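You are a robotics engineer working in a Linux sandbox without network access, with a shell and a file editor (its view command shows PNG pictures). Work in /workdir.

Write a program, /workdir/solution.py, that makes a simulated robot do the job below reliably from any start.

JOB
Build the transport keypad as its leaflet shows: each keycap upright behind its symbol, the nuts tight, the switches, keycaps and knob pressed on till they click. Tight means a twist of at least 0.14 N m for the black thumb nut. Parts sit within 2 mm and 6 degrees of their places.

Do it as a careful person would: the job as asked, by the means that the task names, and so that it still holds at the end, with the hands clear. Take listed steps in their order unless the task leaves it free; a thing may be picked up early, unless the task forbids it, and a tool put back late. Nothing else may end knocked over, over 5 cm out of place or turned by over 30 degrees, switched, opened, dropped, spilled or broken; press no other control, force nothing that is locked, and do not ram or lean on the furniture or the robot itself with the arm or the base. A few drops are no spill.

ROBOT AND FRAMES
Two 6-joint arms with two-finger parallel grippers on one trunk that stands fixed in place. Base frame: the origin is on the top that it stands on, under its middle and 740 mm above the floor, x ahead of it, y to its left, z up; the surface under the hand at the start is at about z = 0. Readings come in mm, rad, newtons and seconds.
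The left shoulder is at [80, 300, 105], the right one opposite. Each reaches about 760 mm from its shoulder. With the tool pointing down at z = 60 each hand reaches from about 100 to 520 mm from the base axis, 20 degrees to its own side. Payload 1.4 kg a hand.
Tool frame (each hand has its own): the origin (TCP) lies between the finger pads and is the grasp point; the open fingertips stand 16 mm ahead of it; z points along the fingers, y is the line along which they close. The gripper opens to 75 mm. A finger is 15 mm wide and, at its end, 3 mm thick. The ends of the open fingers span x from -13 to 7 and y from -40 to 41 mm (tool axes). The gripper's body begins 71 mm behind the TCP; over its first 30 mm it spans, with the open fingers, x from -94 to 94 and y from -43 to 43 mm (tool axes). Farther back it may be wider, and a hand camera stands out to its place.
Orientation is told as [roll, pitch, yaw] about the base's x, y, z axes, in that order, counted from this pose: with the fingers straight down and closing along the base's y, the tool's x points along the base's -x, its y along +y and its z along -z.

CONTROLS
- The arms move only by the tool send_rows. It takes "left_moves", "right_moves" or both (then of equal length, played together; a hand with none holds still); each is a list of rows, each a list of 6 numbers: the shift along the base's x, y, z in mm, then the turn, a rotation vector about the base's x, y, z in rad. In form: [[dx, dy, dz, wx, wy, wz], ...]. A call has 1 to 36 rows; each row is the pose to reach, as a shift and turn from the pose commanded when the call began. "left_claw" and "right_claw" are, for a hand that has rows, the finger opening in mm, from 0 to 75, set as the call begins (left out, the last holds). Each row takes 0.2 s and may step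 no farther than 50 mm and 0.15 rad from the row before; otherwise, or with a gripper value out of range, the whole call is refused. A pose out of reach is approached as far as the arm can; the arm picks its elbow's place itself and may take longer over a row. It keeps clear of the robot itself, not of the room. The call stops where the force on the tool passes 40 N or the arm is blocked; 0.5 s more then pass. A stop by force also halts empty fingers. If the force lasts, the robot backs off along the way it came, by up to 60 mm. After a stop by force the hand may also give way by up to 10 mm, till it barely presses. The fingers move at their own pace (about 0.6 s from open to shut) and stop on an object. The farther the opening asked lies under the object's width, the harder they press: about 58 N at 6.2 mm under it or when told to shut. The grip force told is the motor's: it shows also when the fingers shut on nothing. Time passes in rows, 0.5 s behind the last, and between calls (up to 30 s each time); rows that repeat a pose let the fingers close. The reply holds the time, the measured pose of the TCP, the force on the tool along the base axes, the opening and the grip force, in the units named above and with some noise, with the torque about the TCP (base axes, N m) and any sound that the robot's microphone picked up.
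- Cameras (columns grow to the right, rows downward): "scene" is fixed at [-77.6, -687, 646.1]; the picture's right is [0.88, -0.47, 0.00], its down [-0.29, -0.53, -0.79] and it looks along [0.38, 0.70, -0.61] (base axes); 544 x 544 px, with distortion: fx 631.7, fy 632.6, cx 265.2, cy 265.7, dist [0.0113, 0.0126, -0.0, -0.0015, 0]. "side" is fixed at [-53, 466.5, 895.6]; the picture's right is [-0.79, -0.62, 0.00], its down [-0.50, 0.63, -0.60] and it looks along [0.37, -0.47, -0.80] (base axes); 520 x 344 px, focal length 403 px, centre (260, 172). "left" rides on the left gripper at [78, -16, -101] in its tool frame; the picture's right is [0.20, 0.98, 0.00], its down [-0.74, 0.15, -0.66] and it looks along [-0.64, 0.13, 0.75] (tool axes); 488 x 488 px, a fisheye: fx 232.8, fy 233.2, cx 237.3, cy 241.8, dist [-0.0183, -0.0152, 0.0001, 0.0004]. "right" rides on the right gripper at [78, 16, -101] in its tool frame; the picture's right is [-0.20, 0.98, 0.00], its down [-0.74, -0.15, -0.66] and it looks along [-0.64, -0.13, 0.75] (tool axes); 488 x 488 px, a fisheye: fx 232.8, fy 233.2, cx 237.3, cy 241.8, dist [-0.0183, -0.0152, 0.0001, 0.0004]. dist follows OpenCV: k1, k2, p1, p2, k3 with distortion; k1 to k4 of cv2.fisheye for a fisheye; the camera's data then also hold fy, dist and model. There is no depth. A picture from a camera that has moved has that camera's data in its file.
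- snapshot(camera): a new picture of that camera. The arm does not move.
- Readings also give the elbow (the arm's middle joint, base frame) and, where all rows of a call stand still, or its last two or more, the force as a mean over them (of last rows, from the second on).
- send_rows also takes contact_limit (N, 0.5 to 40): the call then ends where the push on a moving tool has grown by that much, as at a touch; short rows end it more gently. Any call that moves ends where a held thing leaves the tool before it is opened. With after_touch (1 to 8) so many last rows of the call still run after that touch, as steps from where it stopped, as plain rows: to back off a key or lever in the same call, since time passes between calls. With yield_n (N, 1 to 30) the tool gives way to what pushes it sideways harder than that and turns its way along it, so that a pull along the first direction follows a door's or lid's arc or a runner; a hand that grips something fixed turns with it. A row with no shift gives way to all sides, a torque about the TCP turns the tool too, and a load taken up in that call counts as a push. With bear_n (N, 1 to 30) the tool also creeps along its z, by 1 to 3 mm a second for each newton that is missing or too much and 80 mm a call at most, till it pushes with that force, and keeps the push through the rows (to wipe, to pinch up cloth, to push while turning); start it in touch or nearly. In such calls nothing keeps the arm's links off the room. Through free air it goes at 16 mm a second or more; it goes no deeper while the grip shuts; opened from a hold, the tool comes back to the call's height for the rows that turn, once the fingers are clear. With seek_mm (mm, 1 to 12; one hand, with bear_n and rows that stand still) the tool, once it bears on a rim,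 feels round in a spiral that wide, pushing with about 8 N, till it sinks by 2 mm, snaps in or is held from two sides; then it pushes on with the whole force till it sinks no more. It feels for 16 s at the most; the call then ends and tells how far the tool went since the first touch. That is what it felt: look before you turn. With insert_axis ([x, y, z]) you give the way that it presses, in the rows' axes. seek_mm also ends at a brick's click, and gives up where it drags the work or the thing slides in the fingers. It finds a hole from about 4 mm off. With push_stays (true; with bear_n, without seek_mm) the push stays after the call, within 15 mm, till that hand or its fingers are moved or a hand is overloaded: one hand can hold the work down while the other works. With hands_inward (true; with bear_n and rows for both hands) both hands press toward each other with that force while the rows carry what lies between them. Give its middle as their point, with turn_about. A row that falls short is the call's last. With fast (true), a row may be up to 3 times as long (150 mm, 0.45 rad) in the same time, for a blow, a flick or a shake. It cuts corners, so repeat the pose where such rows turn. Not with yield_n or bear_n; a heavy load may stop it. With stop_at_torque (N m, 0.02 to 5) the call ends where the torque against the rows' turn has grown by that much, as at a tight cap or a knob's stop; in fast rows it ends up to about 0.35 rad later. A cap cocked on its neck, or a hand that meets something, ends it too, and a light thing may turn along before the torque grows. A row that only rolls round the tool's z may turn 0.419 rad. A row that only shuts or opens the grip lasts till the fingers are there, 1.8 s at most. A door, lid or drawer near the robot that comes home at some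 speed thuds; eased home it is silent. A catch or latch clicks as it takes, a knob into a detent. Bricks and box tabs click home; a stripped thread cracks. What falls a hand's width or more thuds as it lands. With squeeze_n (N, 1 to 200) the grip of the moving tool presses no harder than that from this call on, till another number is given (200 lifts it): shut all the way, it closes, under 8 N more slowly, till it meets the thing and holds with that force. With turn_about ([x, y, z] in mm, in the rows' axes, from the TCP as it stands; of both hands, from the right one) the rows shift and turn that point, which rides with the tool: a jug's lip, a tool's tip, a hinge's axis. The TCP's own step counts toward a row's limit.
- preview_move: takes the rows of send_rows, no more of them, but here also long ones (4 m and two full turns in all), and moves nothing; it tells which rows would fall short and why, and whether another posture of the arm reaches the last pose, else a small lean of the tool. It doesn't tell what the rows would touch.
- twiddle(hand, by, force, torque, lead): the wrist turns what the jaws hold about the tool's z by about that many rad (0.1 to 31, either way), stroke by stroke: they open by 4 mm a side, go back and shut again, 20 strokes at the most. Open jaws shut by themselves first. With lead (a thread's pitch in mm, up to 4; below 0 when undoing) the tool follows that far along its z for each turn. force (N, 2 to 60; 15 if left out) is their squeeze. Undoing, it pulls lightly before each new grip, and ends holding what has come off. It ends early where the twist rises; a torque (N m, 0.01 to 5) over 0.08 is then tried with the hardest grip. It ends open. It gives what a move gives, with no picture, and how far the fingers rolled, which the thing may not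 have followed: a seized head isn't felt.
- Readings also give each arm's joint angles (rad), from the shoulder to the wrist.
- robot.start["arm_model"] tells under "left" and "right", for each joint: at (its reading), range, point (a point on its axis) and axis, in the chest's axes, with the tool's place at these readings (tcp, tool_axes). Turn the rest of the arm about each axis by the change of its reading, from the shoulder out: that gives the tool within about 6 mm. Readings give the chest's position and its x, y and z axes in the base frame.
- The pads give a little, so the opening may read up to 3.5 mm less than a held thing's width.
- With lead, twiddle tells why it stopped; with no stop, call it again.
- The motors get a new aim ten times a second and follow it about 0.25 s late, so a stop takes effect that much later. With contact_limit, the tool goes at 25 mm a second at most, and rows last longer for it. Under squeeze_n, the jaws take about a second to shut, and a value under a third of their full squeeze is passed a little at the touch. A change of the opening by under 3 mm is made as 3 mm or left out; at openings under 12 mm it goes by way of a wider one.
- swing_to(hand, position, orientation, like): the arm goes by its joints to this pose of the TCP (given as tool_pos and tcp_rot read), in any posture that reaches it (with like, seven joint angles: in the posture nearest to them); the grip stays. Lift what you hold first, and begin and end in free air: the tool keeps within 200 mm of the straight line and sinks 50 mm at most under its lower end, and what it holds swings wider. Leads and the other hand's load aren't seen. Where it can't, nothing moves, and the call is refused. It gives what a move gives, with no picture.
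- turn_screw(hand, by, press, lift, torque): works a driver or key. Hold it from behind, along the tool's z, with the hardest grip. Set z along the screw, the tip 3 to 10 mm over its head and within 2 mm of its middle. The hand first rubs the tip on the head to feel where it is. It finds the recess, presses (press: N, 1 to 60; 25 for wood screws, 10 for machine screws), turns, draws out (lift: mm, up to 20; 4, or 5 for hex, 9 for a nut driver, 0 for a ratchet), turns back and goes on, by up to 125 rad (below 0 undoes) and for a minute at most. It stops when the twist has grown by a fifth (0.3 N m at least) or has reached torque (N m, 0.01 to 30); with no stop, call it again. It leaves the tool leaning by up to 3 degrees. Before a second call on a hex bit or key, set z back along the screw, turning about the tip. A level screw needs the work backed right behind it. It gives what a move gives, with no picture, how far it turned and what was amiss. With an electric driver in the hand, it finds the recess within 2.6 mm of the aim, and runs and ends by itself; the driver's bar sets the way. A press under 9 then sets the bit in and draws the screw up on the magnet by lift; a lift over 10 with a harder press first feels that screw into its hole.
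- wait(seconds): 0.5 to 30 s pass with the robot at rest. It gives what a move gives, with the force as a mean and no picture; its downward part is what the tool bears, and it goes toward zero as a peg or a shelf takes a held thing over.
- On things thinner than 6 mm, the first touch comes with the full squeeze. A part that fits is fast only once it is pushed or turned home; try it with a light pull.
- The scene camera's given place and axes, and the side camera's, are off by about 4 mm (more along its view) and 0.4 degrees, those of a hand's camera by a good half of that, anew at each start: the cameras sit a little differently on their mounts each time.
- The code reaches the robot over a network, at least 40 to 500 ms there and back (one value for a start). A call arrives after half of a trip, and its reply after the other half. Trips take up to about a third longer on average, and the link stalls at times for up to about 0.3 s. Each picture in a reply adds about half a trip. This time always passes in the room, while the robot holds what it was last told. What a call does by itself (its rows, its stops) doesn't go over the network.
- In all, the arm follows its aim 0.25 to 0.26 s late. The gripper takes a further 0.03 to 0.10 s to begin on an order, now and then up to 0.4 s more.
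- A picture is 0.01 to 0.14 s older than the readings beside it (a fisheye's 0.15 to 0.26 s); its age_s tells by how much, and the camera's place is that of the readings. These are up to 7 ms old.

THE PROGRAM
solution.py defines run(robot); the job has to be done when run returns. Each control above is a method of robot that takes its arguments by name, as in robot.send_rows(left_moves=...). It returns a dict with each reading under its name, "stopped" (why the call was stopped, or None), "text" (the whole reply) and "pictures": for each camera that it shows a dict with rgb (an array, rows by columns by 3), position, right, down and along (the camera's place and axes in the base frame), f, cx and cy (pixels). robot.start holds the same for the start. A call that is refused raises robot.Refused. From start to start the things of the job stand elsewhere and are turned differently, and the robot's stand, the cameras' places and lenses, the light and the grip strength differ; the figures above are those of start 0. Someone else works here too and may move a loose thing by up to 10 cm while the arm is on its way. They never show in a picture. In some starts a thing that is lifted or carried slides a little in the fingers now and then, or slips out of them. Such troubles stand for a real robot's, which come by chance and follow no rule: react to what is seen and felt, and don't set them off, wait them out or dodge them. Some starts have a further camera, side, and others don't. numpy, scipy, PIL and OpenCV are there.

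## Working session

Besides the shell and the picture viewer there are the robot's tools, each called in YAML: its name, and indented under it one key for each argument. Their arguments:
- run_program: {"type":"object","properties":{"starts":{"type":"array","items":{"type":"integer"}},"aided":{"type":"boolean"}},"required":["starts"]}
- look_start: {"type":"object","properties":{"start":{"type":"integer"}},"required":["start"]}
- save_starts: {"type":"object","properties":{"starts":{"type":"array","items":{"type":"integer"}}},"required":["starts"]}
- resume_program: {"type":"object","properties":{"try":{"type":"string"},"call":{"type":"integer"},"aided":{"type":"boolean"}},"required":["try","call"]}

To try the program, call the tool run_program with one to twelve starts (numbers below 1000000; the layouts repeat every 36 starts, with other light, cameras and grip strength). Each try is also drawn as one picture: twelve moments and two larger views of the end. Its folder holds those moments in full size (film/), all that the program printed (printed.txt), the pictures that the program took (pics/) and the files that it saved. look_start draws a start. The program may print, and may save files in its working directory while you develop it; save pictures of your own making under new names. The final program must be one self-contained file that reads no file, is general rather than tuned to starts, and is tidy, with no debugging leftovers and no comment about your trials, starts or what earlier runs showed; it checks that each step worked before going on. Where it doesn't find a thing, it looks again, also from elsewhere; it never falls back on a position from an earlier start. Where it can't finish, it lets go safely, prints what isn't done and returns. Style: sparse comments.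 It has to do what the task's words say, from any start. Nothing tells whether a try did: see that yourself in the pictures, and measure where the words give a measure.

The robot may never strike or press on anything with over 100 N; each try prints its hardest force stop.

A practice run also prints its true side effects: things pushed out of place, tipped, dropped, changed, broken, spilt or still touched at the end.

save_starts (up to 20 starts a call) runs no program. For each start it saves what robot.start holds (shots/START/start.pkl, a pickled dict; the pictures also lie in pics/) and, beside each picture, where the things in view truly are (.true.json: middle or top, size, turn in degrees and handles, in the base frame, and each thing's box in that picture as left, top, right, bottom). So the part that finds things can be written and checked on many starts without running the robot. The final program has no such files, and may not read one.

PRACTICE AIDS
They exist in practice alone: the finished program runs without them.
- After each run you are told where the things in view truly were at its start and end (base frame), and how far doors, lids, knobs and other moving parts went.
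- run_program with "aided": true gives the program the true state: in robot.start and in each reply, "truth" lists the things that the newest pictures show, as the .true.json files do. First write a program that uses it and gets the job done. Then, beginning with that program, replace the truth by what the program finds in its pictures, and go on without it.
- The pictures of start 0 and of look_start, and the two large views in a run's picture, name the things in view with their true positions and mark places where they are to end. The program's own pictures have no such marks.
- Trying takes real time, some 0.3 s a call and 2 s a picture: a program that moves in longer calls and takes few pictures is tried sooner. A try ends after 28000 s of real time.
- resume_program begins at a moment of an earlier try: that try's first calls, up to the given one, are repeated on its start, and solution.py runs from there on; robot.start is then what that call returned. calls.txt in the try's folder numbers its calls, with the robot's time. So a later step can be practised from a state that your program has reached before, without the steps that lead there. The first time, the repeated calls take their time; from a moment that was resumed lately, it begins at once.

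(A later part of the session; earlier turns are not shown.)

View /workdir/v/b.png

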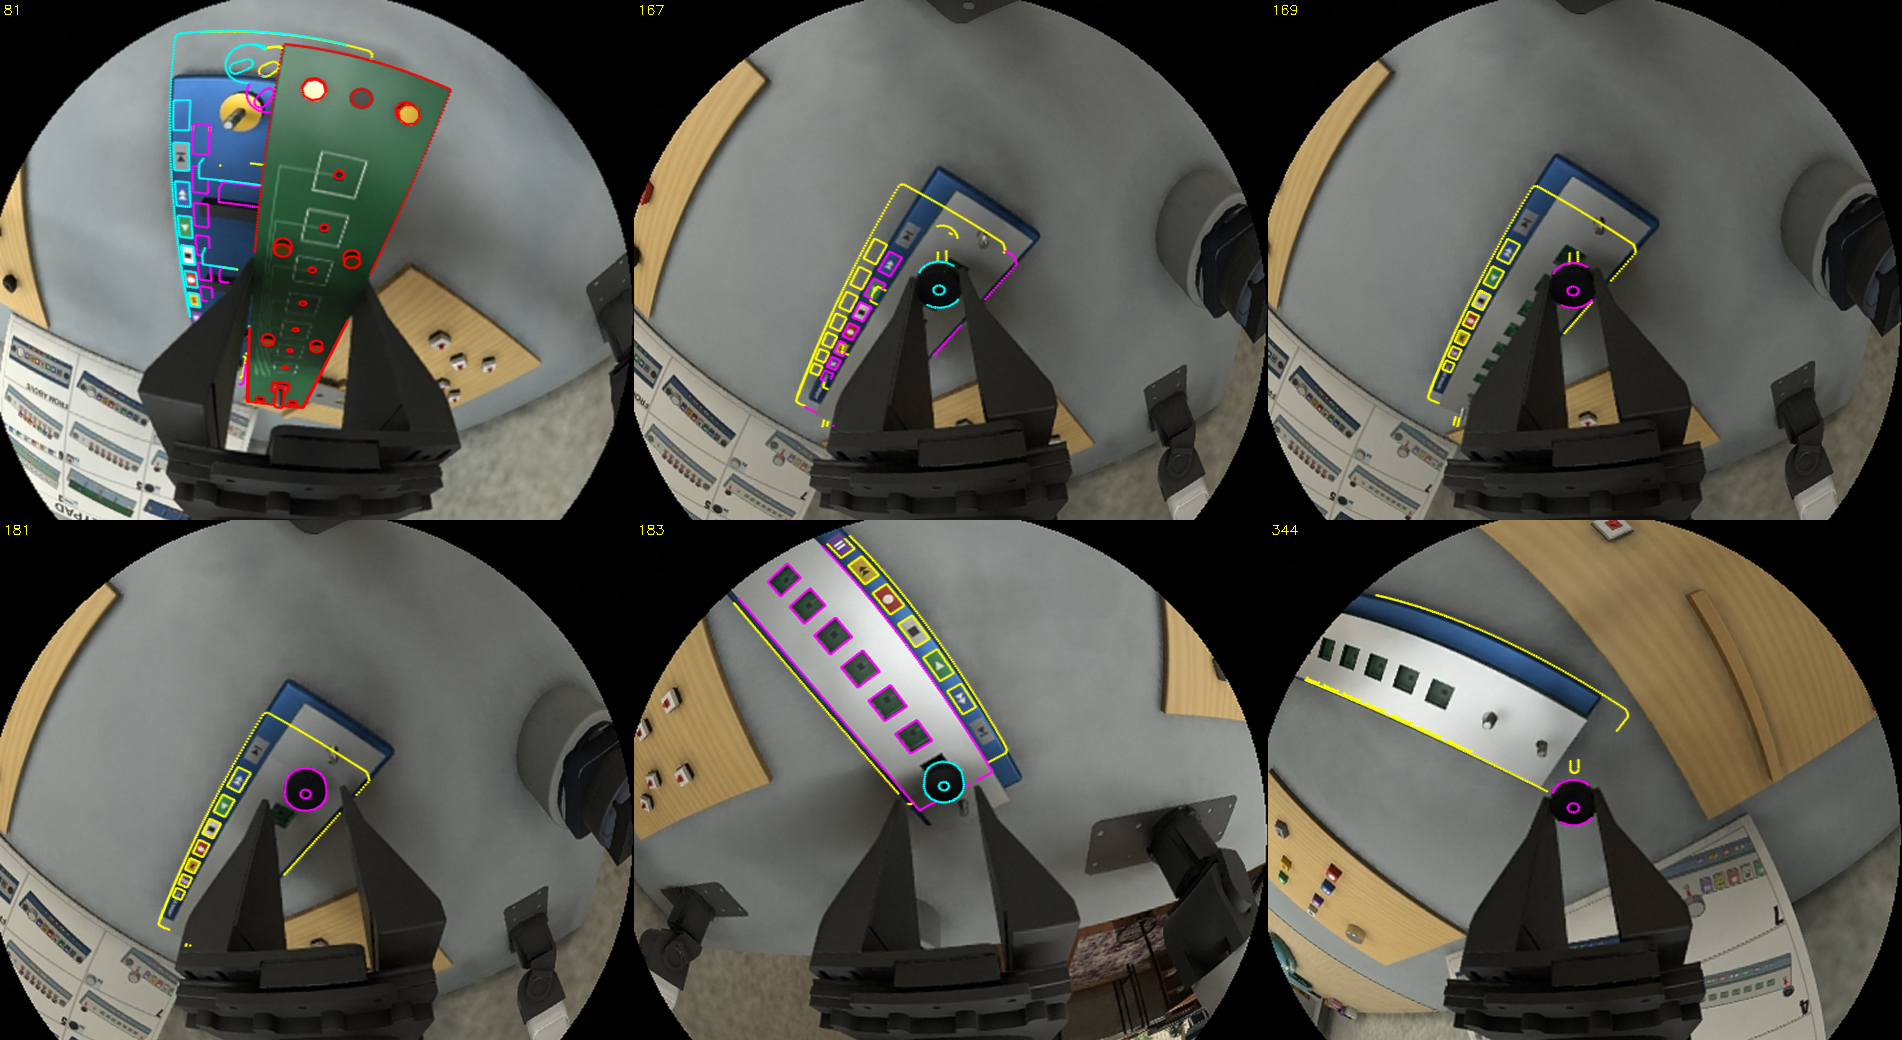

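View /workdir/v/a.png

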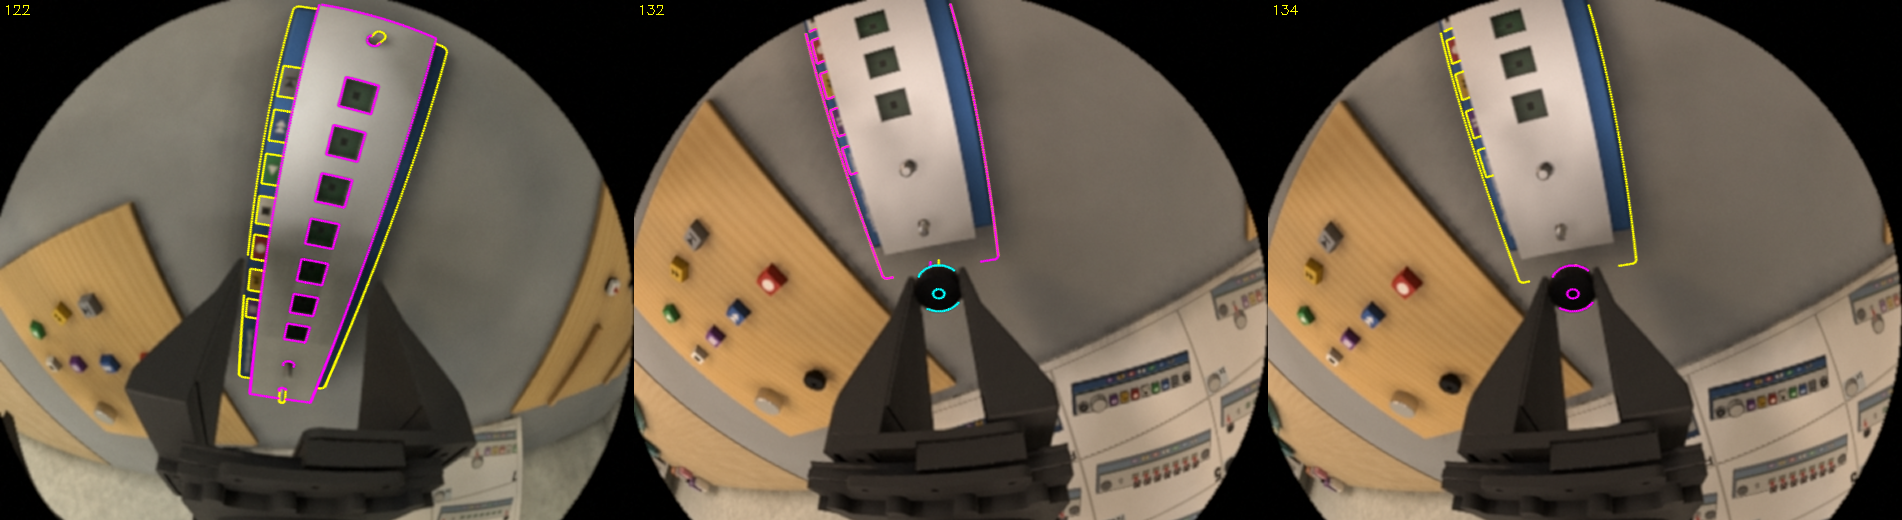

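```bash
cd /workdir; f(){ awk -v a=$2 -v b=$3 '{n=substr($1,2)+0} n>=a && n<=b' runs/025_start$1/out.txt | cut -c1-170; }; f 384 0 100 | grep -v ' [lr] 1 \|route\|spot\|unlike\|fit \(switch\|nut\|knob\|red\|blue\|green\|white\|grey\|yellow\|purple\)'; grep END runs/025_start384/out.txt | cut -c1-90 | head -22
```

```text
[1 t2] l 8  [275.8 332.9 148.5] y8.6 t0.6 F [ 1.1 -0.5  0.6] Tz 0.03 w 75.00 0.00
[2 t2]   fit rack 0.65 168 s3 [ 7.68  0.72 -3.65  0.14  2.35  1.48] sd [19.94 16.45 13.61] 0.07s
[2 t2]   fit rack 0.65 168 s0 [ 0.07  0.07  0.37 -0.01  0.02 -0.  ] sd [0.32 0.55 0.47] 0.02s
[2 t2]   fit base 0.56 86 s1 [-3.37  1.69  1.57 -0.27  0.01  1.76] sd [13.94 11.57  1.73] 0.05s
[3 t5] l 7  [265.4 236.9 147.9] y-17.4 t0.2 F [-1.3  0.6 -0.9] Tz -0.02 w 75.00 0.10
[4 t5]   fit base 0.79 260 s14 [-9.19 -4.6   1.   -0.61  0.41 -1.37] sd [4.05 3.22 3.61] 0.12s
[4 t5]   fit base 0.80 262 s0 [-0.28  0.17  0.24 -0.06  0.09 -0.13] sd [0.38 0.33 0.5 ] 0.03s
[5 t8] l 9  [184.6 123.9 148.7] y-54.6 t0.3 F [-0.2  0.9 -0.2] Tz 0.01 w 75.00 0.10
[6 t8]   fit base 0.79 263 s10 [-2.75  5.45 -0.3   0.52  0.05 -0.23] sd [2.95 2.18 3.48] 0.08s
[6 t8]   fit base 0.79 264 s0 [-0.22  0.14  0.32  0.04  0.08 -0.06] sd [0.38 0.2  0.46] 0.02s
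[7 t11] l 10  [276.4 296.7 129.7] y-0.9 t0.7 F [ 0.8 -0.4  0.3] Tz -0.02 w 75.00 0.00
[8 t13] r 8  [ 276.1 -331.4  148.6] y-8.4 t0.0 F [1.7 0.1 0.9] Tz -0.03 w 75.00 0.10
[9 t13]   fit tray 0.78 204 s4 [-5.02 -0.48  4.08  0.53 -2.66 -0.14] sd [20.23 16.93 14.39] 0.06s
[9 t13]   fit tray 0.78 204 s1 [ 0.08  0.06  0.32  0.02 -0.06  0.01] sd [0.27 0.39 0.5 ] 0.01s
[10 t16] r 7  [ 264.3 -236.6  149.1] y16.8 t0.2 F [2.3 0.4 1.2] Tz -0.02 w 75.00 0.10
[11 t16]   fit tray 0.76 183 s5 [-2.09  8.4   0.96  0.82 -0.03  0.3 ] sd [3.75 3.88 2.2 ] 0.08s
[12 t19] r 9  [ 184.6 -126.2  148. ] y54.2 t0.1 F [-0.7 -1.5 -0.9] Tz 0.01 w 75.00 0.10
[13 t19]   fit tray 0.68 159 s5 [-3.72  2.38 -1.18  0.28  0.06 -0.04] sd [2.21 3.11 2.51] 0.06s
[14 t21] r 10  [ 273.8 -297.2  128.8] y1.1 t0.3 F [-2.8 -0.5 -1.6] Tz 0.00 w 75.00 0.00
[15 t24] r 10 {'claw': 75.0} [ 406.6 -160.6   87.7] y21.8 t12.0 F [-2.7 -1.2 -0.9] Tz -0.01 w 75.00 0.10
[16 t24]   fit tray 0.76 147 s6 [ 2.34  2.52  1.05  0.18 -0.28  0.02] sd [1.52 1.54 1.97] 0.06s
[17 t28] r 11 {'claw': 75.0} [ 419.7 -277.9   84.3] y-28.5 t0.7 F [-1.3  0.3 -0.3] Tz 0.00 w 75.00 0.20
[18 t28]   fit tray 0.76 152 s1 [ 0.17  0.45  0.53  0.12 -0.21 -0.05] sd [2.16 0.82 1.05] 0.08s
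[19 t32] r 8 {'claw': 75.0} [ 282.7 -280.9   80.6] y-41.6 t0.8 F [1.9 0.3 0.7] Tz 0.01 w 75.00 0.20
[20 t32]   fit tray 0.73 169 s2 [-1.04  0.61  0.26  0.13  0.01  0.01] sd [0.96 0.61 0.65] 0.02s
[21 t37] r 20 {'claw': 75.0} [ 269.6 -141.    84.3] y83.9 t0.4 F [-0.2 -0.7 -0.4] Tz 0.00 w 75.00 0.10
[22 t37]   fit tray 0.78 158 s1 [-0.5  -0.81 -0.23  0.04  0.03 -0.03] sd [0.75 0.83 0.69] 0.03s
[23 t41] r 15  [ 277.8 -298.5  125.5] y0.6 t0.3 F [1.3 0.2 0.3] Tz -0.02 w 75.00 0.10
[24 t44] l 11 {'claw': 75.0} [417.8 445.6  87.9] y22.1 t11.4 F [-3.1 -1.1 -1.4] Tz -0.03 w 75.00 0.10
[25 t44]   fit rack 0.40 111 s6 [ 4.01  1.21  1.14 -0.37 -0.74  0.01] sd [2.45 1.73 2.2 ] 0.10s
[25 t44]   fit rack 0.41 111 s6 [ 4.4   1.21  1.1  -0.43 -0.62 -0.05] sd [3.16 2.64 2.2 ] 0.09s
[25 t44]   fit rack 0.41 111 s4 [ 4.62  1.12  1.14 -0.44 -0.52 -0.05] sd [8.37 8.18 2.2 ] 0.09s
[25 t44]   fit board 0.61 148 s3 [-11.73  -0.26   1.61  -0.61   6.42   6.67] sd [11.15 10.65  8.69] 0.10s
[25 t44]   fit plate 0.91 418 s4 [-0.35 -2.57  2.52  1.03 -0.1   0.01] sd [10.61 10.42  2.24] 0.11s
[26 t51] l 10 {'claw': 75.0} [417.5 327.7  84.7] y-28.0 t11.4 F [ 3.4 -0.1  0.8] Tz 0.03 w 75.00 0.00
[27 t51]   fit board 0.66 159 s19 [-6.63  3.15  1.82  0.46  0.27  0.68] sd [1.73 1.57 1.6 ] 0.11s
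[27 t51]   fit plate 0.87 411 s3 [-0.36 -0.95  0.33  0.15  0.11 -0.04] sd [0.56 0.54 0.58] 0.03s
[27 t51]   fit board 0.66 159 s0 [ 0.05  0.14 -0.07  0.02 -0.   -0.05] sd [0.2 0.4 0.3] 0.02s
[27 t51]   fit plate 0.91 429 s0 [ 0.04 -0.14  0.24 -0.08 -0.04  0.02] sd [0.15 0.16 0.28] 0.03s
[28 t56] l 7 {'claw': 75.0} [300.5 322.4  83.3] y-41.2 t0.7 F [1.4 0.1 0.3] Tz 0.01 w 75.00 0.00
[29 t56]   fit rack 0.67 150 s0 [ 2.19  0.11 -0.14  0.13  0.12 -0.27] sd [3.89 4.07 0.7 ] 0.10s
[29 t56]   fit board 0.60 96 s1 [-0.78 -0.93 -0.6  -0.18  0.05  0.01] sd [1.19 1.14 0.82] 0.02s
[29 t56]   fit plate 0.60 189 s3 [ 0.4  -1.    0.39 -0.07  0.07  0.  ] sd [0.42 0.52 0.34] 0.03s
[29 t56]   fit board 0.60 97 s0 [ 0.03  0.02  0.04 -0.01 -0.02 -0.02] sd [0.26 0.39 0.28] 0.02s
[29 t56]   fit plate 0.60 189 s0 [ 0.07 -0.25  0.17 -0.07  0.03  0.01] sd [0.17 0.26 0.24] 0.02s
[30 t64] l 20 {'claw': 75.0} [283.9 463.4  83.2] y82.7 t0.0 F [-0.4 -1.2 -0.7] Tz -0.02 w 75.00 0.10
[31 t64]   fit board 0.63 104 s2 [ 0.84  0.69  1.29  0.12 -0.3  -0.01] sd [0.89 1.14 1.41] 0.03s
[31 t64]   fit plate 0.79 244 s0 [ 0.23  0.14  0.05 -0.01 -0.01  0.  ] sd [0.38 0.45 0.45] 0.03s
[31 t64]   fit board 0.63 104 s0 [ 0.09  0.2  -0.13  0.01 -0.03 -0.03] sd [0.21 0.34 0.31] 0.03s
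[31 t64]   fit plate 0.79 244 s0 [ 0.04  0.01  0.01  0.    0.01 -0.03] sd [0.14 0.22 0.31] 0.02s
[32 t69] l 10 {'claw': 75.0} [470.1 475.  108.3] y58.0 t22.8 F [-1.1 -0.6 -0.4] Tz 0.00 w 75.00 0.10
[33 t69]   fit board 0.70 287 s2 [-0.54  0.11 -0.99 -0.1   0.07  0.29] sd [1.11 0.98 0.83] 0.04s
[33 t69]   fit board 0.70 287 s0 [ 0.02  0.07 -0.11 -0.01 -0.02  0.06] sd [0.17 0.22 0.27] 0.03s
[34 t73] l 9 {'claw': 75.0} [538.9 405.8 101.9] y12.6 t23.2 F [0.7 0.  0.4] Tz 0.00 w 75.00 0.00
[35 t73]   fit board 0.72 311 s2 [-0.33  0.9   0.2   0.09  0.04  0.09] sd [0.67 0.85 0.65] 0.04s
[35 t73]   fit board 0.72 311 s0 [-0.03  0.05 -0.03 -0.03 -0.01  0.02] sd [0.15 0.21 0.25] 0.03s
[36 t79] l 20 {'claw': 75.0} [283.4  60.6  85.2] y-15.5 t0.3 F [-0.4  0.5 -0.1] Tz 0.01 w 75.00 0.10
[37 t79]   fit base 0.86 489 s14 [ 0.45 -2.01 -0.64 -0.04  0.47 -0.1 ] sd [0.8  0.82 0.75] 0.04s
[37 t79]   fit base 0.86 490 s1 [ 0.12 -0.03 -0.17  0.1   0.17 -0.01] sd [0.17 0.13 0.29] 0.04s
[38 t82] l 12 {'claw': 75.0} [322.4  24.6  86.1] y-78.7 t10.7 F [-1.   1.4 -0.7] Tz 0.00 w 75.00 0.20
[39 t82]   fit base 0.82 460 s6 [ 1.41 -0.37 -0.56  0.02  0.07 -0.07] sd [0.75 0.67 0.65] 0.05s
[39 t82]   fit base 0.82 461 s0 [ 0.11 -0.04 -0.15  0.05  0.11 -0.01] sd [0.14 0.14 0.28] 0.03s
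[39 t82] == set_base base cpu23
[39 t82] == move_to base [250.  30.   0.   0.   0. -20.] cpu26
[39 t82] == pick left base ((0), (0)) cpu26
[40 t89] l 11 {'claw': 50.0} [296.2  48.5  51.4] y-22.9 t0.5 F [-0.9  0.7  0.2] Tz -0.01 w 50.00 0.00
[41 t89]   fit base 0.87 532 s3 [ 0.27 -0.78  0.28 -0.01  0.11 -0.13] sd [0.54 0.6  0.55] 0.04s
[41 t89]   fit base 0.87 533 s0 [ 0.03 -0.03  0.02  0.04  0.06 -0.02] sd [0.16 0.13 0.24] 0.03s
[42 t92] l 5  [294.3  53.   40.3] y-22.2 t0.3 F [ 0.1 -0.3  0.6] Tz -0.03 w 50.00 0.00
[43 t92]   fit base 0.87 534 s0 [ 0.07 -0.02 -0.14 -0.02 -0.02 -0.03] sd [0.35 0.23 0.24] 0.05s
[45 t94] l 6 {'n': 60, 'claw': 0.0} [293.7  52.8  29.8] y-22.1 t0.3 F [ 0.5 -1.1  1.8] Tz -0.10 w 35.80 50.60
[45 t94] # grip base -0.20 [ 0.86  0.3   0.24 -0.04  0.21  0.03]
[46 t96] l 5  [294.9  51.7  39.1] y-21.8 t0.5 F [-0.5  1.4 -5.7] Tz -0.02 w 35.80 51.60
[48 t98] == set_down left [250.  30.   0.   0.   0. -20.] cpu27
[49 t100] l 8  [249.3  32.4  52.1] y-20.1 t1.1 F [ 0.7 -1.  -5.3] Tz -0.04 w 35.80 50.50
[50 t100]   fit tray 0.52 39 s6 [-0.04  4.62 -2.26  0.43 -0.02  0.26] sd [4.46 2.94 1.13] 0.09s
[50 t100]   fit base 0.86 488 s0 [ 0.16 -0.04  0.2  -0.71 -0.03  0.09] sd [1.19 0.82 1.03] 0.18s
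[59 t108] l 4 {'claw': 49.8} [249.5  28.3  35.9] y-20.2 t0.8 F [ 0.6 -0.5 -1.9] Tz 0.00 w 49.80 0.10
[60 t110] l 5  [248.1  29.2  70.2] y-20.2 t1.0 F [ 1.1 -1.1 -0.9] Tz -0.01 w 49.80 0.10
[61 t110]   fit base 0.87 514 s1 [ 1.71 -1.52  0.46 -0.11  0.06 -0.08] sd [3.97 3.65 0.55] 0.15s
[61 t110] == fit_on board cpu28
[61 t110] == pick left board ((0), (82)) cpu29
[62 t116] l 23 {'claw': 64.0} [490.1 454.1  64.5] y-45.0 t4.8 F [1.1 0.6 0.7] Tz 0.01 w 63.80 0.00
[63 t116]   fit rack 0.63 80 s2 [ 0.52  0.05  0.91 -0.25 -0.02 -0.11] sd [0.75 0.83 0.79] 0.08s
[63 t116]   fit board 0.75 329 s6 [ 0.89 -0.79 -0.18  0.    0.02 -0.12] sd [0.41 0.4  0.44] 0.03s
[64 t120] l 5  [491.4 454.9  43.2] y-44.8 t5.1 F [1.7 0.4 0.7] Tz -0.02 w 63.80 0.10
[65 t120]   fit board 0.77 371 s1 [-0.37 -0.08 -0.35 -0.01  0.    0.1 ] sd [0.33 0.35 0.5 ] 0.06s
[74 t129] l 6 {'n': 30, 'claw': 0.0} [494.6 456.3  31.8] y-44.8 t5.5 F [1.6 0.2 1. ] Tz 0.03 w 49.00 28.30
[74 t129] # grip board -1.00 [-0.82  1.2  -0.54 -0.25 -0.24  0.05]
[75 t130] l 5  [494.9 456.8  51.2] y-44.9 t5.6 F [-1.1 -0.8 -0.4] Tz 0.01 w 49.00 28.50
[76 t139] l 36  [229.3  72.1  81.3] y-20.2 t11.3 F [ 0.2  0.  -0.6] Tz -0.01 w 49.00 29.00
[77 t140] l 4  [230.1  71.5  65.4] y-20.0 t11.7 F [ 0.4 -0.4  0.8] Tz -0.01 w 49.00 28.80
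[78 t140]   fit base 0.81 287 s4 [-0.09  1.28 -0.24  0.09  0.27  0.04] sd [0.81 0.76 0.68] 0.04s
[78 t140]   fit board 0.80 367 s0 [-0.32  0.11  0.1  -0.29  0.01 -0.31] sd [1.03 0.8  1.62] 0.13s
[79 t144] l 11  [220.4  39.3  63.9] y-19.7 t12.4 F [0.3 0.  0.5] Tz -0.04 w 49.00 29.10
[80 t144]   fit base 0.89 157 s4 [ 0.58 -1.03 -0.08 -0.04 -0.06  0.01] sd [0.58 0.54 0.39] 0.08s
[80 t144]   fit board 0.77 355 s0 [-0.    0.04 -0.03  0.05 -0.   -0.01] sd [0.3  0.13 0.47] 0.07s
[91 t153] # lowered board -0.89 [-0.69  0.6 ] [0. 0.] False
[91 t153] # in board 0 [-0.48 -0.6   1.01  0.14 -0.16  0.12]
[93 t155] l 4 {'claw': 63.0} [220.9  38.3  33.4] y-19.9 t12.4 F [ 0.   0.8 -0.2] Tz -0.02 w 63.00 0.10
[94 t157] l 5  [221.5  37.3  53.1] y-19.9 t12.2 F [-0.1  0.1 -1.1] Tz -0.04 w 63.00 0.10
[95 t157]   fit base 0.87 356 s2 [-0.38  0.13 -0.46 -0.21  0.08 -0.01] sd [0.59 0.59 0.46] 0.05s
[95 t157]   fit board 0.75 346 s6 [ 0.85 -0.55 -0.15  0.01 -0.25 -0.04] sd [0.45 0.42 0.29] 0.04s
[95 t157] # seated board True [ 0.57 -0.48  0.01 -0.01 -0.09 -0.02]
[95 t157] == fit_on plate cpu32
[95 t157] == pick left plate ((0), (12)) cpu32
[96 t161] l 16 {'claw': 64.0} [385.5 387.9  56. ] y-90.1 t0.6 F [-0.8 -0.7 -0.6] Tz 0.00 w 63.00 0.00
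[97 t161]   fit rack 0.65 158 s2 [-0.35  0.7   0.22 -0.05  0.18  0.04] sd [0.69 0.58 0.52] 0.06s
[97 t161]   fit plate 0.87 467 s4 [ 0.18 -0.39  0.55  0.21 -0.04 -0.03] sd [0.27 0.31 0.29] 0.05s
[98 t164] l 5  [386.1 388.1  42.5] y-90.1 t0.1 F [-0.2 -0.4  0.6] Tz 0.01 w 63.00 0.10
[99 t164]   fit plate 0.85 474 s0 [-0.13  0.03  0.11  0.14  0.01  0.06] sd [0.22 0.28 0.28] 0.05s
[196 t333] END rack [352.74 388.48  -0.01  -0.    -0.03  -0.  ] 
[196 t333] END tray [ 335.88 -211.33   -0.18    0.03    0.      0.15] 
[196 t333] END base [252.41  21.48  -0.    -0.     0.   -20.02] False
[196 t333] END board [252.78  20.85  22.3   -0.03  -0.08 -20.07] True
[196 t333] END plate [252.69  21.19  27.75  -0.03  -0.1  -20.03] True
[196 t333] END nut [ 411.01 -181.09    8.02   -0.      0.     -1.93] False
[196 t333] END nut None False
[196 t333] END switch [298.18 472.37   8.     0.     0.     0.37] False
[196 t333] END switch [294.09 404.42   7.97  -0.    -0.    95.57] False
[196 t333] END switch [298.16 304.7    8.03  -0.    -0.    -0.52] False
[196 t333] END switch [238.29 444.41   8.     0.    -0.    -0.12] False
[196 t333] END switch [238.32 388.58   8.03   0.     0.     0.33] False
[196 t333] END switch [242.28 322.73   8.01  -0.    -0.    22.61] False
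[196 t333] END switch [297.99 360.48   8.01  -0.    -0.    -0.42] False
[196 t333] END grey [ 246.29 -155.62    8.01    0.      0.    -89.44] False
[196 t333] END blue [ 316.33 -183.25    8.02    0.     -0.01  -89.98] False
[196 t333] END green [ 262.71 -271.38    8.02    0.     -0.   -116.56] False
[196 t333] END white [ 316.56 -295.23    7.99   -0.     -0.     -0.16] False
[196 t333] END red [ 316.18 -127.25    8.04    0.01   -0.01    0.18] False
[196 t333] END yellow [ 248.53 -202.23    8.02   -0.     -0.     22.25] False
[196 t333] END purple [ 316.49 -239.22    8.05   -0.     -0.     90.14] False
[196 t333] END knob [ 411.55 -271.24    8.02    0.      0.      1.76] False
```

```bash
cd /workdir; f(){ awk -v a=$2 -v b=$3 '{n=substr($1,2)+0} n>=a && n<=b' runs/025_start$1/out.txt | cut -c1-150; }; f 393 0 80 | grep -v ' [lr] 1 \|route\|spot\|unlike\|fit \(switch\|nut\|knob\|red\|blue\|green\|white\|grey\|yellow\|purple\|plate\|board\)' | sed 's/F \[.*//' ; grep END runs/025_start393/out.txt | cut -c1-70 | sed -n '1,3p;8,9p;15,16p'
```

```text
[1 t2] l 8  [275.5 333.3 147.3] y8.5 t0.0 
[2 t2]   fit rack 0.74 182 s10 [ -1.   -17.96 -12.99   2.81   3.05   0.01] sd [20.42 16.52 13.44] 0.07s
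[3 t6] l 7  [264.5 232.6 148.8] y-17.1 t0.2 
[4 t6]   fit rack 0.82 193 s8 [ 5.76  0.73  6.6  -0.45 -0.64 -0.27] sd [4.15 4.03 3.28] 0.09s
[4 t6]   fit base 0.77 153 s2 [-4.56 10.24 -1.57 -0.32 -0.07  0.95] sd [15.23 11.42  1.37] 0.09s
[5 t9] l 9  [185.3 124.7 148.6] y-54.4 t0.1 
[7 t13] l 10  [275.4 300.4 132.3] y-0.0 t0.1 
[8 t15] r 8  [ 274.7 -332.5  146.7] y-8.4 t0.2 
[9 t15]   fit tray 0.92 214 s5 [-5.66  0.82  4.15 -0.52 -3.    0.2 ] sd [19.95 16.78 14.73] 0.05s
[9 t15]   fit tray 0.92 215 s2 [ 0.1  -0.07  0.49 -0.04 -0.06  0.  ] sd [0.25 0.44 0.49] 0.02s
[9 t15]   fit base 0.47 162 s5 [ 1.83 12.24  0.45 -0.12 -0.03  1.16] sd [10.68  6.3   0.95] 0.07s
[9 t15]   fit base 0.65 233 s5 [-23.21  -0.05   0.1    0.07   0.05   0.04] sd [10.49 10.34  0.5 ] 0.07s
[10 t19] r 7  [ 263.9 -235.1  149.2] y16.7 t0.2 
[11 t19]   fit base 0.70 292 s22 [ 0.09 10.08  1.12  0.76  0.23  0.17] sd [2.14 2.34 1.82] 0.09s
[11 t19]   fit base 0.94 366 s2 [-0.4  -0.17 -0.91  0.17 -0.04 -0.04] sd [10.24 10.21  0.43] 0.09s
[12 t22] r 9  [ 186.2 -123.6  148.1] y54.3 t0.3 
[13 t22]   fit base 0.95 387 s2 [ 1.12 -1.35 -0.45 -0.28 -0.61 -0.2 ] sd [2.57 2.67 2.24] 0.11s
[13 t22]   fit base 0.95 387 s0 [-0.    0.01  0.04  0.04 -0.06 -0.04] sd [0.22 0.15 0.4 ] 0.03s
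[14 t26] r 10  [ 276.5 -299.6  130.9] y0.9 t0.1 
[15 t28] r 8 {'claw': 75.0} [ 396.5 -332.2   87.1] y-5.3 t11.2 
[16 t28]   fit tray 0.95 187 s2 [ 1.35 -0.4   0.36 -0.21 -0.44  0.27] sd [1.75 1.44 1.61] 0.06s
[17 t33] r 11 {'claw': 75.0} [ 401.5 -465.5   84.5] y-58.2 t0.6 
[18 t33]   fit tray 0.90 178 s1 [ 1.59 -1.18 -0.49 -0.09 -0.24 -0.04] sd [2.   1.16 1.19] 0.06s
[19 t37] r 8 {'claw': 75.0} [ 257.8 -463.4   82.5] y-85.9 t0.3 
[20 t37]   fit tray 0.90 179 s4 [ 1.51 -1.65  0.69 -0.42 -0.28 -0.11] sd [0.83 1.16 0.77] 0.03s
[21 t43] r 21 {'claw': 75.0} [ 279.2 -319.    82.2] y40.2 t0.4 
[22 t43]   fit tray 0.95 270 s2 [-1.38 -0.89 -0.02 -0.17  0.   -0.08] sd [0.95 0.99 0.62] 0.03s
[22 t43]   fit base 0.91 250 s4 [ 0.92 -0.29  0.21 -0.01 -0.05  0.11] sd [0.55 0.42 0.54] 0.03s
[23 t47] r 9  [ 275.6 -296.9  126.5] y0.8 t0.3 
[24 t49] l 9 {'claw': 75.0} [419.  225.5  83.6] y-11.9 t10.8 
[25 t49]   fit rack 0.52 114 s1 [ 0.   -2.04  1.62 -0.26 -0.07 -0.13] sd [2.48 2.4  2.07] 0.10s
[26 t57] l 10 {'claw': 75.0} [413.9  99.6  87. ] y-62.5 t11.5 
[28 t62] l 8 {'claw': 75.0} [286.7  90.9  84.8] y-90.5 t0.7 
[29 t62]   fit rack 0.83 178 s4 [ 2.01 -1.07  1.66 -0.43 -0.22 -0.08] sd [1.51 1.64 1.4 ] 0.09s
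[30 t69] l 20 {'claw': 75.0} [302.4 229.9  82.4] y30.5 t0.3 
[31 t69]   fit rack 0.91 212 s0 [ 0.39  0.42  0.4  -0.05  0.03  0.08] sd [0.87 0.92 0.67] 0.04s
[32 t74] l 10 {'claw': 75.0} [489.8 257.2 110.3] y27.5 t11.7 
[34 t79] l 12 {'claw': 75.0} [515.  185.5  95.4] y-33.7 t33.8 
[36 t85] l 16 {'claw': 75.0} [ 292.8 -133.2   88.9] y-26.8 t23.4 
[37 t85]   fit base 0.37 198 s4 [ 1.21  0.25 -1.35  0.01  0.06  0.35] sd [1.16 1.21 1.2 ] 0.05s
[37 t85]   fit base 0.37 199 s2 [ 1.21  0.21 -1.29 -0.02  0.17  0.42] sd [2.31 2.34 1.2 ] 0.11s
[37 t85]   fit base 0.80 413 s10 [-21.59   0.15  -1.36  -0.07  -0.25   0.12] sd [8.08 8.09 1.2 ] 0.11s
[37 t85]   fit base 0.80 413 s0 [-0.05  0.04 -0.06  0.04 -0.07 -0.  ] sd [0.16 0.2  0.29] 0.03s
[38 t91] l 21  [278.1 296.6 128.4] y-0.5 t0.4 
[39 t94] r 9 {'claw': 75.0} [ 254.1 -141.4   87.6] y7.7 t0.2 
[40 t94]   fit base 0.46 269 s2 [-1.12 -1.15  0.45 -0.11  0.1  -0.41] sd [1.27 1.29 0.63] 0.04s
[40 t94]   fit base 0.46 269 s0 [-0.   -0.01  0.04  0.01  0.   -0.03] sd [0.22 0.13 0.31] 0.04s
[40 t94] == set_base base cpu21
[40 t94] == move_to base [250. -60.   0.   0.   0.  20.] cpu23
[40 t94] == pick right base ((0), (3)) cpu23
[41 t100] r 14 {'claw': 22.0} [ 266.7 -150.1   52.9] y83.4 t0.2 
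[42 t100]   fit base 0.44 263 s1 [-0.24  0.34 -0.2   0.13  0.19  0.21] sd [0.61 0.66 0.47] 0.04s
[42 t100]   fit base 0.65 437 s6 [-23.1   -0.06   0.11  -0.12  -0.17  -0.02] sd [10.08 10.08  0.31] 0.14s
[42 t100] !! the base lies otherwise than thought; trying again
[43 t102] r 3  [ 266.1 -151.2   63.1] y83.6 t0.5 
[43 t102] == set_base base cpu23
[43 t102] == move_to base [235. -60.   0.   0.   0.  20.] cpu25
[43 t102] == pick right base ((0), (0)) cpu25
[44 t108] r 16 {'claw': 50.0} [ 244.2 -145.2   52.2] y-5.4 t0.2 
[45 t108]   fit base 0.76 471 s2 [ 0.02 -0.81 -0.53 -0.15 -0.   -0.02] sd [0.6  0.58 0.61] 0.05s
[45 t108]   fit base 0.92 529 s0 [-0.    0.02 -0.12  0.03  0.05  0.01] sd [10.08 10.08  0.27] 0.12s
[45 t108] !! the base lies otherwise than thought; trying again
[46 t110] == set_base base cpu26
[46 t110] == move_to base [250. -60.   0.   0.   0.  20.] cpu27
[46 t110] == pick right base ((0), (3)) cpu27
[47 t116] r 15 {'claw': 22.0} [ 245.7 -146.8   52.8] y83.0 t0.2 
[48 t116]   fit base 0.91 548 s1 [-0.37  0.09  0.08  0.21  0.22  0.01] sd [0.5  0.5  0.44] 0.06s
[48 t116]   fit base 0.91 548 s0 [-0.01  0.01  0.02  0.07  0.04  0.  ] sd [0.13 0.16 0.23] 0.03s
[49 t118] r 5  [ 244.5 -145.9   38.8] y83.8 t0.2 
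[50 t118]   fit base 0.91 566 s0 [-0.08  0.09 -0.04  0.06  0.1   0.06] sd [0.33 0.3  0.26] 0.05s
[52 t122] r 6 {'n': 60, 'claw': 0.0} [ 244.5 -146.1   29.7] y83.8 t0.2 
[52 t122] # grip base -0.30 [ 0.11  0.52  0.3   0.04 -0.19 -0.01]
[53 t124] r 5  [ 243.4 -147.5   39.6] y83.9 t1.1 
[54 t125] == set_down right [250. -60.   0.   0.   0.  20.] cpu28
[55 t131] r 27  [248.1 -66.8  49.8] y-69.8 t3.4 
[56 t131]   fit rack 0.61 61 s3 [-1.1   1.98  1.07  0.19 -0.07  0.32] sd [1.58 1.01 1.45] 0.08s
[56 t131]   fit base 0.73 424 s1 [-0.17 -0.53 -0.1   1.59  0.14 -0.04] sd [0.82 1.19 1.03] 0.13s
[66 t144] r 4 {'claw': 21.7} [251.4 -54.5  37.5] y-69.4 t1.3 
[67 t146] r 6  [258.3 -45.9  70.3] y-69.2 t3.4 
[68 t146]   fit base 0.89 484 s1 [-1.47  1.71 -0.35  0.17 -0.    0.32] sd [3.64 3.56 0.8 ] 0.18s
[68 t146] == fit_on board cpu29
[68 t146] == pick left board ((0), (82)) cpu30
[69 t151] r 13  [ 278.  -295.1  137.5] y0.1 t2.3 
[70 t154] l 11 {'claw': 64.0} [487.  243.7  55. ] y-47.1 t4.8 
[71 t154]   fit rack 0.86 98 s4 [ 0.06  0.73  1.16  0.08  0.04 -0.22] sd [0.69 0.79 0.8 ] 0.05s
[72 t158] l 5  [489.3 239.   43.6] y-47.7 t5.2 
[75 t162] l 6 {'n': 30, 'claw': 0.0} [488.9 237.8  29.3] y-48.1 t4.8 
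[75 t162] # grip board -0.50 [-0.23 -0.75  2.81  0.2   0.15  0.27]
[76 t164] l 5  [489.  237.   49.6] y-48.1 t4.5 
[79 t174] l 36  [207.4 -39.9  63.5] y20.4 t12.0 
[403 t709] END rack [354.21 168.98   0.02  -0.05   0.03   0.35] 
[403 t709] END tray [ 326.74 -389.29   -0.25   -0.     -0.02   -1.64] 
[403 t709] END base [269.83 -53.09  -0.03   0.05   0.02  20.53] False
[403 t709] END switch [312.44 242.22   8.    -0.    -0.    44.25] Fals
[403 t709] END switch [300.51  84.23   8.    -0.    -0.     0.8 ] Fals
[403 t709] END grey [ 220.33 -312.51    8.     -0.      0.    -59.97] 
[403 t709] END blue [ 311.2  -351.08    8.07    0.     -0.     -5.64] 
```

```bash
cd /workdir; f(){ awk -v a=$2 -v b=$3 '{n=substr($1,2)+0} n>=a && n<=b' runs/025_start$1/out.txt | cut -c1-230; }; f 376 760 804 | grep -v 'route\|spot.*None\|fit \(board\|rack\|tray\)'; echo;  f 387 734 743; grep -h "left the tool" runs/*/out.txt | wc -l
```

```text
[760 t1067] l 3  [211.2 -14.4  47.3] y39.0 t0.4 F [ 2.5 -2.   1.6] Tz -0.01 w 13.00 33.20
[760 t1067] # in switch 4 [ 0.83 -0.78  0.24  0.16  0.32  0.13]
[761 t1068] l 1  [211.2 -14.6  47.3] y39.0 t0.1 F [ 1.3 -3.1  0.6] Tz 0.06 w 13.00 33.70
[762 t1070] l 4 {'claw': 27.0} [211.1 -14.2  47.3] y39.0 t0.2 F [ 0.  -0.7 -0. ] Tz -0.01 w 27.10 0.10
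[763 t1072] l 5  [210.4 -12.7  66.3] y39.1 t0.7 F [-0.4 -0.  -1. ] Tz 0.00 w 27.10 0.10
[764 t1072]   fit base 0.92 220 s0 [ 0.36  0.3  -0.1   0.05 -0.    0.  ] sd [0.61 0.64 0.46] 0.06s
[764 t1072]   fit plate 0.78 246 s2 [ 0.26 -0.2   0.19 -0.04  0.05 -0.01] sd [0.19 0.14 0.27] 0.05s
[764 t1072]   fit switch 0.92 101 s1 [-0.77 -0.21  0.62  0.35 -1.01 -0.63] sd [0.23 0.23 1.02] 0.02s
[764 t1072] # seated switch True [-0.04 -0.04 -0.63  0.01 -0.04 -0.24]
[764 t1072] == fit_on switch cpu80
[764 t1072] == pick left switch ((3), (0)) cpu80
[765 t1077] l 21 {'claw': 27.1} [298.4 260.5  55.8] y-88.0 t0.2 F [ 1.  -0.4  0.3] Tz 0.01 w 27.10 0.10
[766 t1077] # unlike switch [0.46]
[766 t1077]   fit switch 0.00 0 s0 [0. 0. 0. 0. 0. 0.] sd [0.45 0.49 0.26] 0.02s
[766 t1077]   fit switch 0.02 2 s7 [-0.1  -4.93  0.91  0.68  0.04  0.3 ] sd [2.05 2.06 0.26] 0.02s
[766 t1077]   fit switch 0.00 0 s3 [  0.09 -14.13   0.31   0.12  -0.01  -1.58] sd [8.01 8.02 0.26] 0.02s
[766 t1077] !! the switch is not where it was; trying again
[767 t1079] l 3  [296.1 260.8  69.2] y-88.1 t0.3 F [ 0.5 -0.5 -1. ] Tz 0.00 w 27.10 0.10
[767 t1079] == find switch cpu80
[768 t1081] l 9 {'claw': 75.0} [315.5 244.   87.7] y-43.8 t0.8 F [-2.5  0.1 -0.8] Tz -0.05 w 74.80 0.20
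[769 t1081] # unlike switch [0.14]
[769 t1081]   fit switch 0.90 89 s11 [ 0.61  1.59  2.17 -2.31 -0.01 -0.62] sd [0.48 0.53 0.33] 0.02s
[769 t1081] # unlike switch [0.11]
[769 t1081]   fit switch 0.80 75 s1 [-0.16 -1.2  -4.57  0.08  0.17 -0.31] sd [0.39 0.47 0.33] 0.02s
[769 t1081] # spot [381. 285.   8.] 0.05 (array([16., 16., 15.]), array([32, 30, 28])) 4.51
[769 t1081]   fit switch 0.84 65 s0 [-0.25  0.03  0.61 -0.11 -1.12  0.33] sd [10.06 10.06  0.26] 0.03s
[769 t1081] == fit_on switch cpu81
[769 t1081] == pick left switch ((1), (0)) cpu81
[770 t1087] l 22 {'claw': 27.1} [381.4 286.   54.7] y94.4 t0.3 F [-2.2 -0.1 -0.6] Tz 0.03 w 26.90 0.10
[771 t1087] # spot [384. 285.   8.] 0.14 (array([16., 16., 15.]), array([32, 30, 28])) 4.35
[771 t1087] # unlike switch [0.13]
[771 t1087]   fit switch 0.93 102 s0 [ 0.34 -1.16  2.28  0.09 -0.19 -0.41] sd [0.42 0.37 0.25] 0.02s
[772 t1089] l 5  [385.6 286.5  43. ] y94.7 t0.3 F [ 0.1 -0.1  0.8] Tz 0.00 w 26.90 0.10
[773 t1089]   fit switch 0.94 111 s1 [ 0.53 -1.62  2.89 -0.2   0.29  0.2 ] sd [0.25 0.25 0.21] 0.03s
[774 t1091] l 1  [384.9 286.5  30.9] y94.9 t0.2 F [-0.2  0.1  1.3] Tz 0.00 w 26.90 0.00
[775 t1092] l 1  [384.8 285.8  29.7] y95.0 t0.1 F [ 0.2  0.6 -0.1] Tz -0.03 w 26.90 0.20
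[776 t1092] l 1  [384.5 285.3  29.6] y94.6 t0.2 F [0.1 0.6 0. ] Tz 0.00 w 26.90 0.20
[777 t1093] l 1  [384.3 283.7  30. ] y94.4 t0.1 F [-0.2 -0.6  0. ] Tz -0.05 w 26.90 0.00
[778 t1094] l 1  [384.3 283.8  30.3] y94.5 t0.3 F [ 0.4  0.9 -1.1] Tz -0.03 w 26.90 0.10
[779 t1095] l 1  [384.3 283.   30.7] y94.3 t0.2 F [-3.8  0.  -0.9] Tz 0.04 w 26.90 0.00
[780 t1096] l 1  [384.9 283.5  33. ] y94.6 t0.2 F [-3.2 -1.2 -0.7] Tz 0.04 w 26.90 0.10
[781 t1097] l 1  [385.  285.   33.4] y94.7 t0.3 F [-0.1 -0.8  1. ] Tz 0.02 w 26.90 0.10
[782 t1099] l 6 {'n': 40, 'claw': 0.0} [385.1 285.2  33.9] y94.7 t0.4 F [-0.7 -0.4  1.8] Tz 0.01 w 12.80 36.90
[782 t1099] # grip switch -0.30 [-0.32 -0.57 -2.62  0.39  0.05 -0.15]
[783 t1104] l 21  [194.9 -26.1  77.3] y39.9 t0.7 F [-1.7  2.4 -1.4] Tz -0.02 w 2.70 35.40
[783 t1104] !! the switch slipped out; trying again
[784 t1106] l 3  [193.8 -24.7  89.2] y39.8 t0.2 F [ 0.3  0.3 -1. ] Tz -0.03 w 2.70 35.90
[784 t1106] == find switch cpu81
[785 t1111] l 23 {'claw': 75.0} [183.8 -33.9  91.2] y-101.9 t11.0 F [-0.2  2.5 -0.7] Tz 0.01 w 74.50 0.10
[786 t1111]   fit plate 0.71 251 s58 [-2.03  0.13 -2.84 -0.5   0.31 -0.33] sd [0.64 0.34 0.49] 0.04s
[786 t1111]   fit plate 0.71 252 s55 [-2.03  0.12 -2.84 -0.51  0.31 -0.34] sd [0.65 0.36 0.5 ] 0.04s
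[786 t1111]   fit plate 0.71 252 s35 [-2.15  0.04 -2.7  -0.62  0.27 -0.37] sd [0.83 0.63 0.56] 0.04s
[786 t1111] # spot [302.  45.   0.] -0.07 (array([21., 21., 12.]), array([32, 30, 28])) -1.14
[786 t1111] # spot [30. 17.  0.] -0.18 (array([21., 21., 12.]), array([32, 30, 28])) -0.03
[786 t1111] # spot [162.  53.   0.] -0.16 (array([18., 18., 10.]), array([130, 124, 122])) -90.39
[787 t1116] l 9 {'claw': 75.0} [267.3 -36.   91.4] y-58.5 t12.1 F [-0.6  0.8 -0.2] Tz -0.02 w 74.50 0.00
[788 t1116]   fit plate 0.72 287 s7 [-1.43 -0.71 -0.9  -0.24  0.14 -0.1 ] sd [0.65 0.59 0.61] 0.03s
[788 t1116] # spot [298.  49.   0.] -0.07 (array([21., 21., 12.]), array([32, 30, 28])) 2.86
[789 t1120] l 8 {'claw': 75.0} [142.2 -34.7  88.1] y-76.9 t10.8 F [ 0.8 -1.8  0.7] Tz 0.02 w 74.50 0.10
[790 t1120]   fit plate 0.63 206 s37 [-1.65  2.37 -0.15 -0.35  0.24 -0.11] sd [0.54 0.5  0.49] 0.04s
[790 t1120]   fit plate 0.63 207 s35 [-1.65  2.4  -0.18 -0.36  0.22 -0.12] sd [0.55 0.52 0.5 ] 0.04s
[790 t1120]   fit plate 0.64 208 s21 [-1.67  2.57 -0.37 -0.44  0.13 -0.2 ] sd [0.76 0.73 0.56] 0.04s
[790 t1120] # spot [-19. -72.   0.] -0.07 (array([21., 21., 12.]), array([32, 30, 28])) 0.81
[790 t1120] # spot [-17. -44.   0.] -0.01 (array([21., 21., 12.]), array([32, 30, 28])) -1.12
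[790 t1120] # spot [ -3. -16.   0.] -0.08 (array([31., 31., 16.]), array([nan, nan, nan])) -2.92
[790 t1120] # spot [ 41. -32.   0.] -0.12 (array([21., 21., 12.]), array([32, 30, 28])) 2.71
[790 t1120] # spot [41. 26.  0.] -0.14 (array([21., 21., 12.]), array([32, 30, 28])) 2.27
[790 t1120] # spot [75. 24.  0.] -0.07 (array([21., 21., 12.]), array([32, 30, 28])) 0.17
[790 t1120] # spot [63. 44.  0.] -0.09 (array([21., 21., 12.]), array([32, 30, 28])) -2.26
[791 t1125] l 6 {'claw': 75.0} [191.2  32.3  86.9] y-95.1 t0.7 F [ 0.6 -2.   0.2] Tz 0.02 w 74.50 0.10
[792 t1125]   fit plate 0.65 153 s14 [ 2.07 -0.31  0.71 -0.14 -0.39 -0.39] sd [0.56 0.61 0.54] 0.03s
[792 t1125] # spot [302.  37.   0.] -0.15 (array([21., 21., 12.]), array([32, 30, 28])) -0.16
[792 t1125] # spot [170. 103.   0.] -0.17 (array([31., 31., 16.]), array([nan, nan, nan])) 0.08
[793 t1130] l 8 {'claw': 75.0} [ 193.7 -106.2   93.1] y-71.7 t22.3 F [-1.   3.7 -1.3] Tz -0.03 w 74.50 0.00
[794 t1130]   fit plate 0.72 307 s22 [-2.3  -1.43 -0.59 -0.19  0.32  0.19] sd [0.59 0.64 0.58] 0.03s
[794 t1130] # spot [ 114. -182.    0.] -0.14 (array([18., 18., 10.]), array([130, 124, 122])) 1.28
[794 t1130] # spot [  66. -182.    0.] -0.08 (array([31., 31., 16.]), array([nan, nan, nan])) 0.95
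[795 t1135] l 9 {'claw': 75.0} [220.5 -77.2  90.1] y-34.5 t11.8 F [-1.2  2.7 -1.3] Tz -0.02 w 74.50 0.00
[796 t1135]   fit plate 0.77 322 s4 [ 0.65 -0.67  0.48 -0.02  0.    0.03] sd [0.51 0.48 0.47] 0.05s
[796 t1135] # spot [ 114. -186.    0.] -0.14 (array([18., 18., 10.]), array([130, 124, 122])) 0.83
[797 t1140] l 11 {'claw': 75.0} [210.2  37.7  84.7] y-91.7 t0.5 F [ 1.2 -1.7  0.5] Tz 0.04 w 74.50 0.00
[798 t1140]   fit plate 0.71 125 s12 [ 1.76 -0.79  0.08 -0.2  -0.23 -0.41] sd [0.51 0.56 0.54] 0.04s
[798 t1140] # spot [301.  38.   0.] -0.07 (array([21., 21., 12.]), array([32, 30, 28])) -4.17
[799 t1145] l 9 {'claw': 75.0} [328.7 -69.8  92.3] y-54.5 t22.1 F [-2.2  3.  -1.1] Tz 0.00 w 74.50 0.00
[800 t1145] # spot [308.  28.   0.] -0.05 (array([31., 31., 16.]), array([nan, nan, nan])) 0.84
[800 t1145] # spot [ 270. -144.    0.] -0.18 (array([18., 18., 10.]), array([219, 204, 188])) -2.16
[801 t1150] l 10 {'claw': 75.0} [355.6  68.9  88.1] y-5.7 t11.8 F [ 1.1 -1.  -0.3] Tz -0.01 w 74.50 0.10
[802 t1150] # spot [278.  64.   0.] -0.11 (array([16., 16., 15.]), array([32, 30, 28])) 39.49
[802 t1150]   fit switch 0.45 48 s0 [-0.17 -0.02  1.22 -0.81  0.31 -0.18] sd [10.08 10.07  0.57] 0.02s
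[802 t1150] == fit_on switch cpu99
[802 t1150] == pick left switch ((0), (0)) cpu99
[803 t1153] l 11 {'claw': 27.1} [284.1  64.9  56.6] y39.5 t1.0 F [ 2.  -0.3  7.5] Tz -0.01 w 28.10 0.10
[804 t1153]   fit base 0.78 130 s2 [ 0.86  0.11  0.19  0.07 -0.07 -0.07] sd [0.64 0.8  0.73] 0.03s
[804 t1153] # spot [281.  64.   0.] -0.20 (array([16., 16., 15.]), array([32, 30, 28])) 39.69
[804 t1153] # unlike switch [0.29]
[804 t1153]   fit switch 0.30 32 s42 [-8.98  0.96 19.83 -1.49 -0.14 -0.09] sd [0.63 0.64 0.34] 0.02s
[804 t1153]   fit switch 0.31 25 s13 [-8.38  2.8  10.43 -0.11 -0.35 -2.22] sd [2.1  2.1  0.34] 0.02s
[804 t1153]   fit switch 0.48 54 s21 [-2.01  1.51 18.19  0.34  0.28  0.14] sd [8.02 8.03 0.34] 0.02s
[804 t1153] !! the switch is not where it was; trying again

[734 t1131]   fit tray 0.80 143 s2 [ 0.21  0.35 -0.19  0.01 -0.01  0.07] sd [0.25 0.33 0.34] 0.02s
[734 t1131]   fit yellow 0.71 61 s1 [-0.48 -0.12  0.5  -0.02 -0.39  0.6 ] sd [0.25 0.21 0.27] 0.01s
[735 t1132] r 1  [ 231.9 -413.8   26.6] y-84.5 t0.2 F [ 0.8 -0.4  2. ] Tz -0.03 w 31.00 0.00
[736 t1135] r 6 {'n': 30, 'claw': 0.0} [ 231.4 -413.8   25.9] y-84.2 t0.1 F [-0.2  0.4  0.9] Tz -0.05 w 17.00 27.30
[736 t1135] # grip yellow 0.10 [-0.7  -0.73  1.17  0.03 -0.1   0.21]
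[736 t1135] # route 9.00 9.00 70 (0, 500)
[737 t1140] r 22  [246.3 -72.1  66.7] y20.6 t0.1 F [0.7 0.5 0.5] Tz -0.05 w 15.00 27.40
[738 t1140]   fit base 0.92 251 s0 [ 0.02  0.47 -0.17  0.07  0.01  0.01] sd [0.67 0.68 0.45] 0.06s
[738 t1140]   fit plate 0.89 150 s0 [-0.08 -0.01  0.25  0.   -0.05  0.02] sd [0.19 0.15 0.26] 0.05s
[738 t1140]   fit yellow 0.68 42 s32 [-0.78 -0.06 -3.43  0.03 -1.56 -1.14] sd [0.46 0.17 0.48] 0.03s
[738 t1140]   fit yellow 0.71 44 s8 [-0.78 -0.04 -4.12  0.07  0.42 -0.68] sd [0.94 0.18 1.29] 0.03s
[739 t1142] r 1  [248.8 -68.2  63.6] y20.8 t0.9 F [1.6 0.6 1. ] Tz 0.00 w 15.00 27.00
[740 t1143] r 1  [249.1 -68.   63.1] y20.9 t0.9 F [ 0.8 -0.5  0.2] Tz -0.04 w 15.00 27.70
[741 t1144] r 1  [248.  -69.7  62.7] y21.0 t0.4 F [ 0.3 -0.9 -0.8] Tz -0.04 w 0.00 6.10 stopped in row 1 (right hand): the held thing left the tool; the commanded pose is now the measured one
[741 t1144] !! the yellow slipped out; trying again
[742 t1145] r 1  [248.4 -69.3  73.9] y21.0 t0.2 F [-0.1 -0.2 -0.5] Tz -0.02 w 0.00 6.10
[742 t1145] == find yellow cpu70
[742 t1145] # route 6.30 6.30 30 (0, 500)
[743 t1146] r 3 {'claw': 75.0} [271.1 -62.8  87.2] y17.0 t0.8 F [-0.3  0.1 -0.1] Tz 0.00 w 75.00 0.00
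25
```

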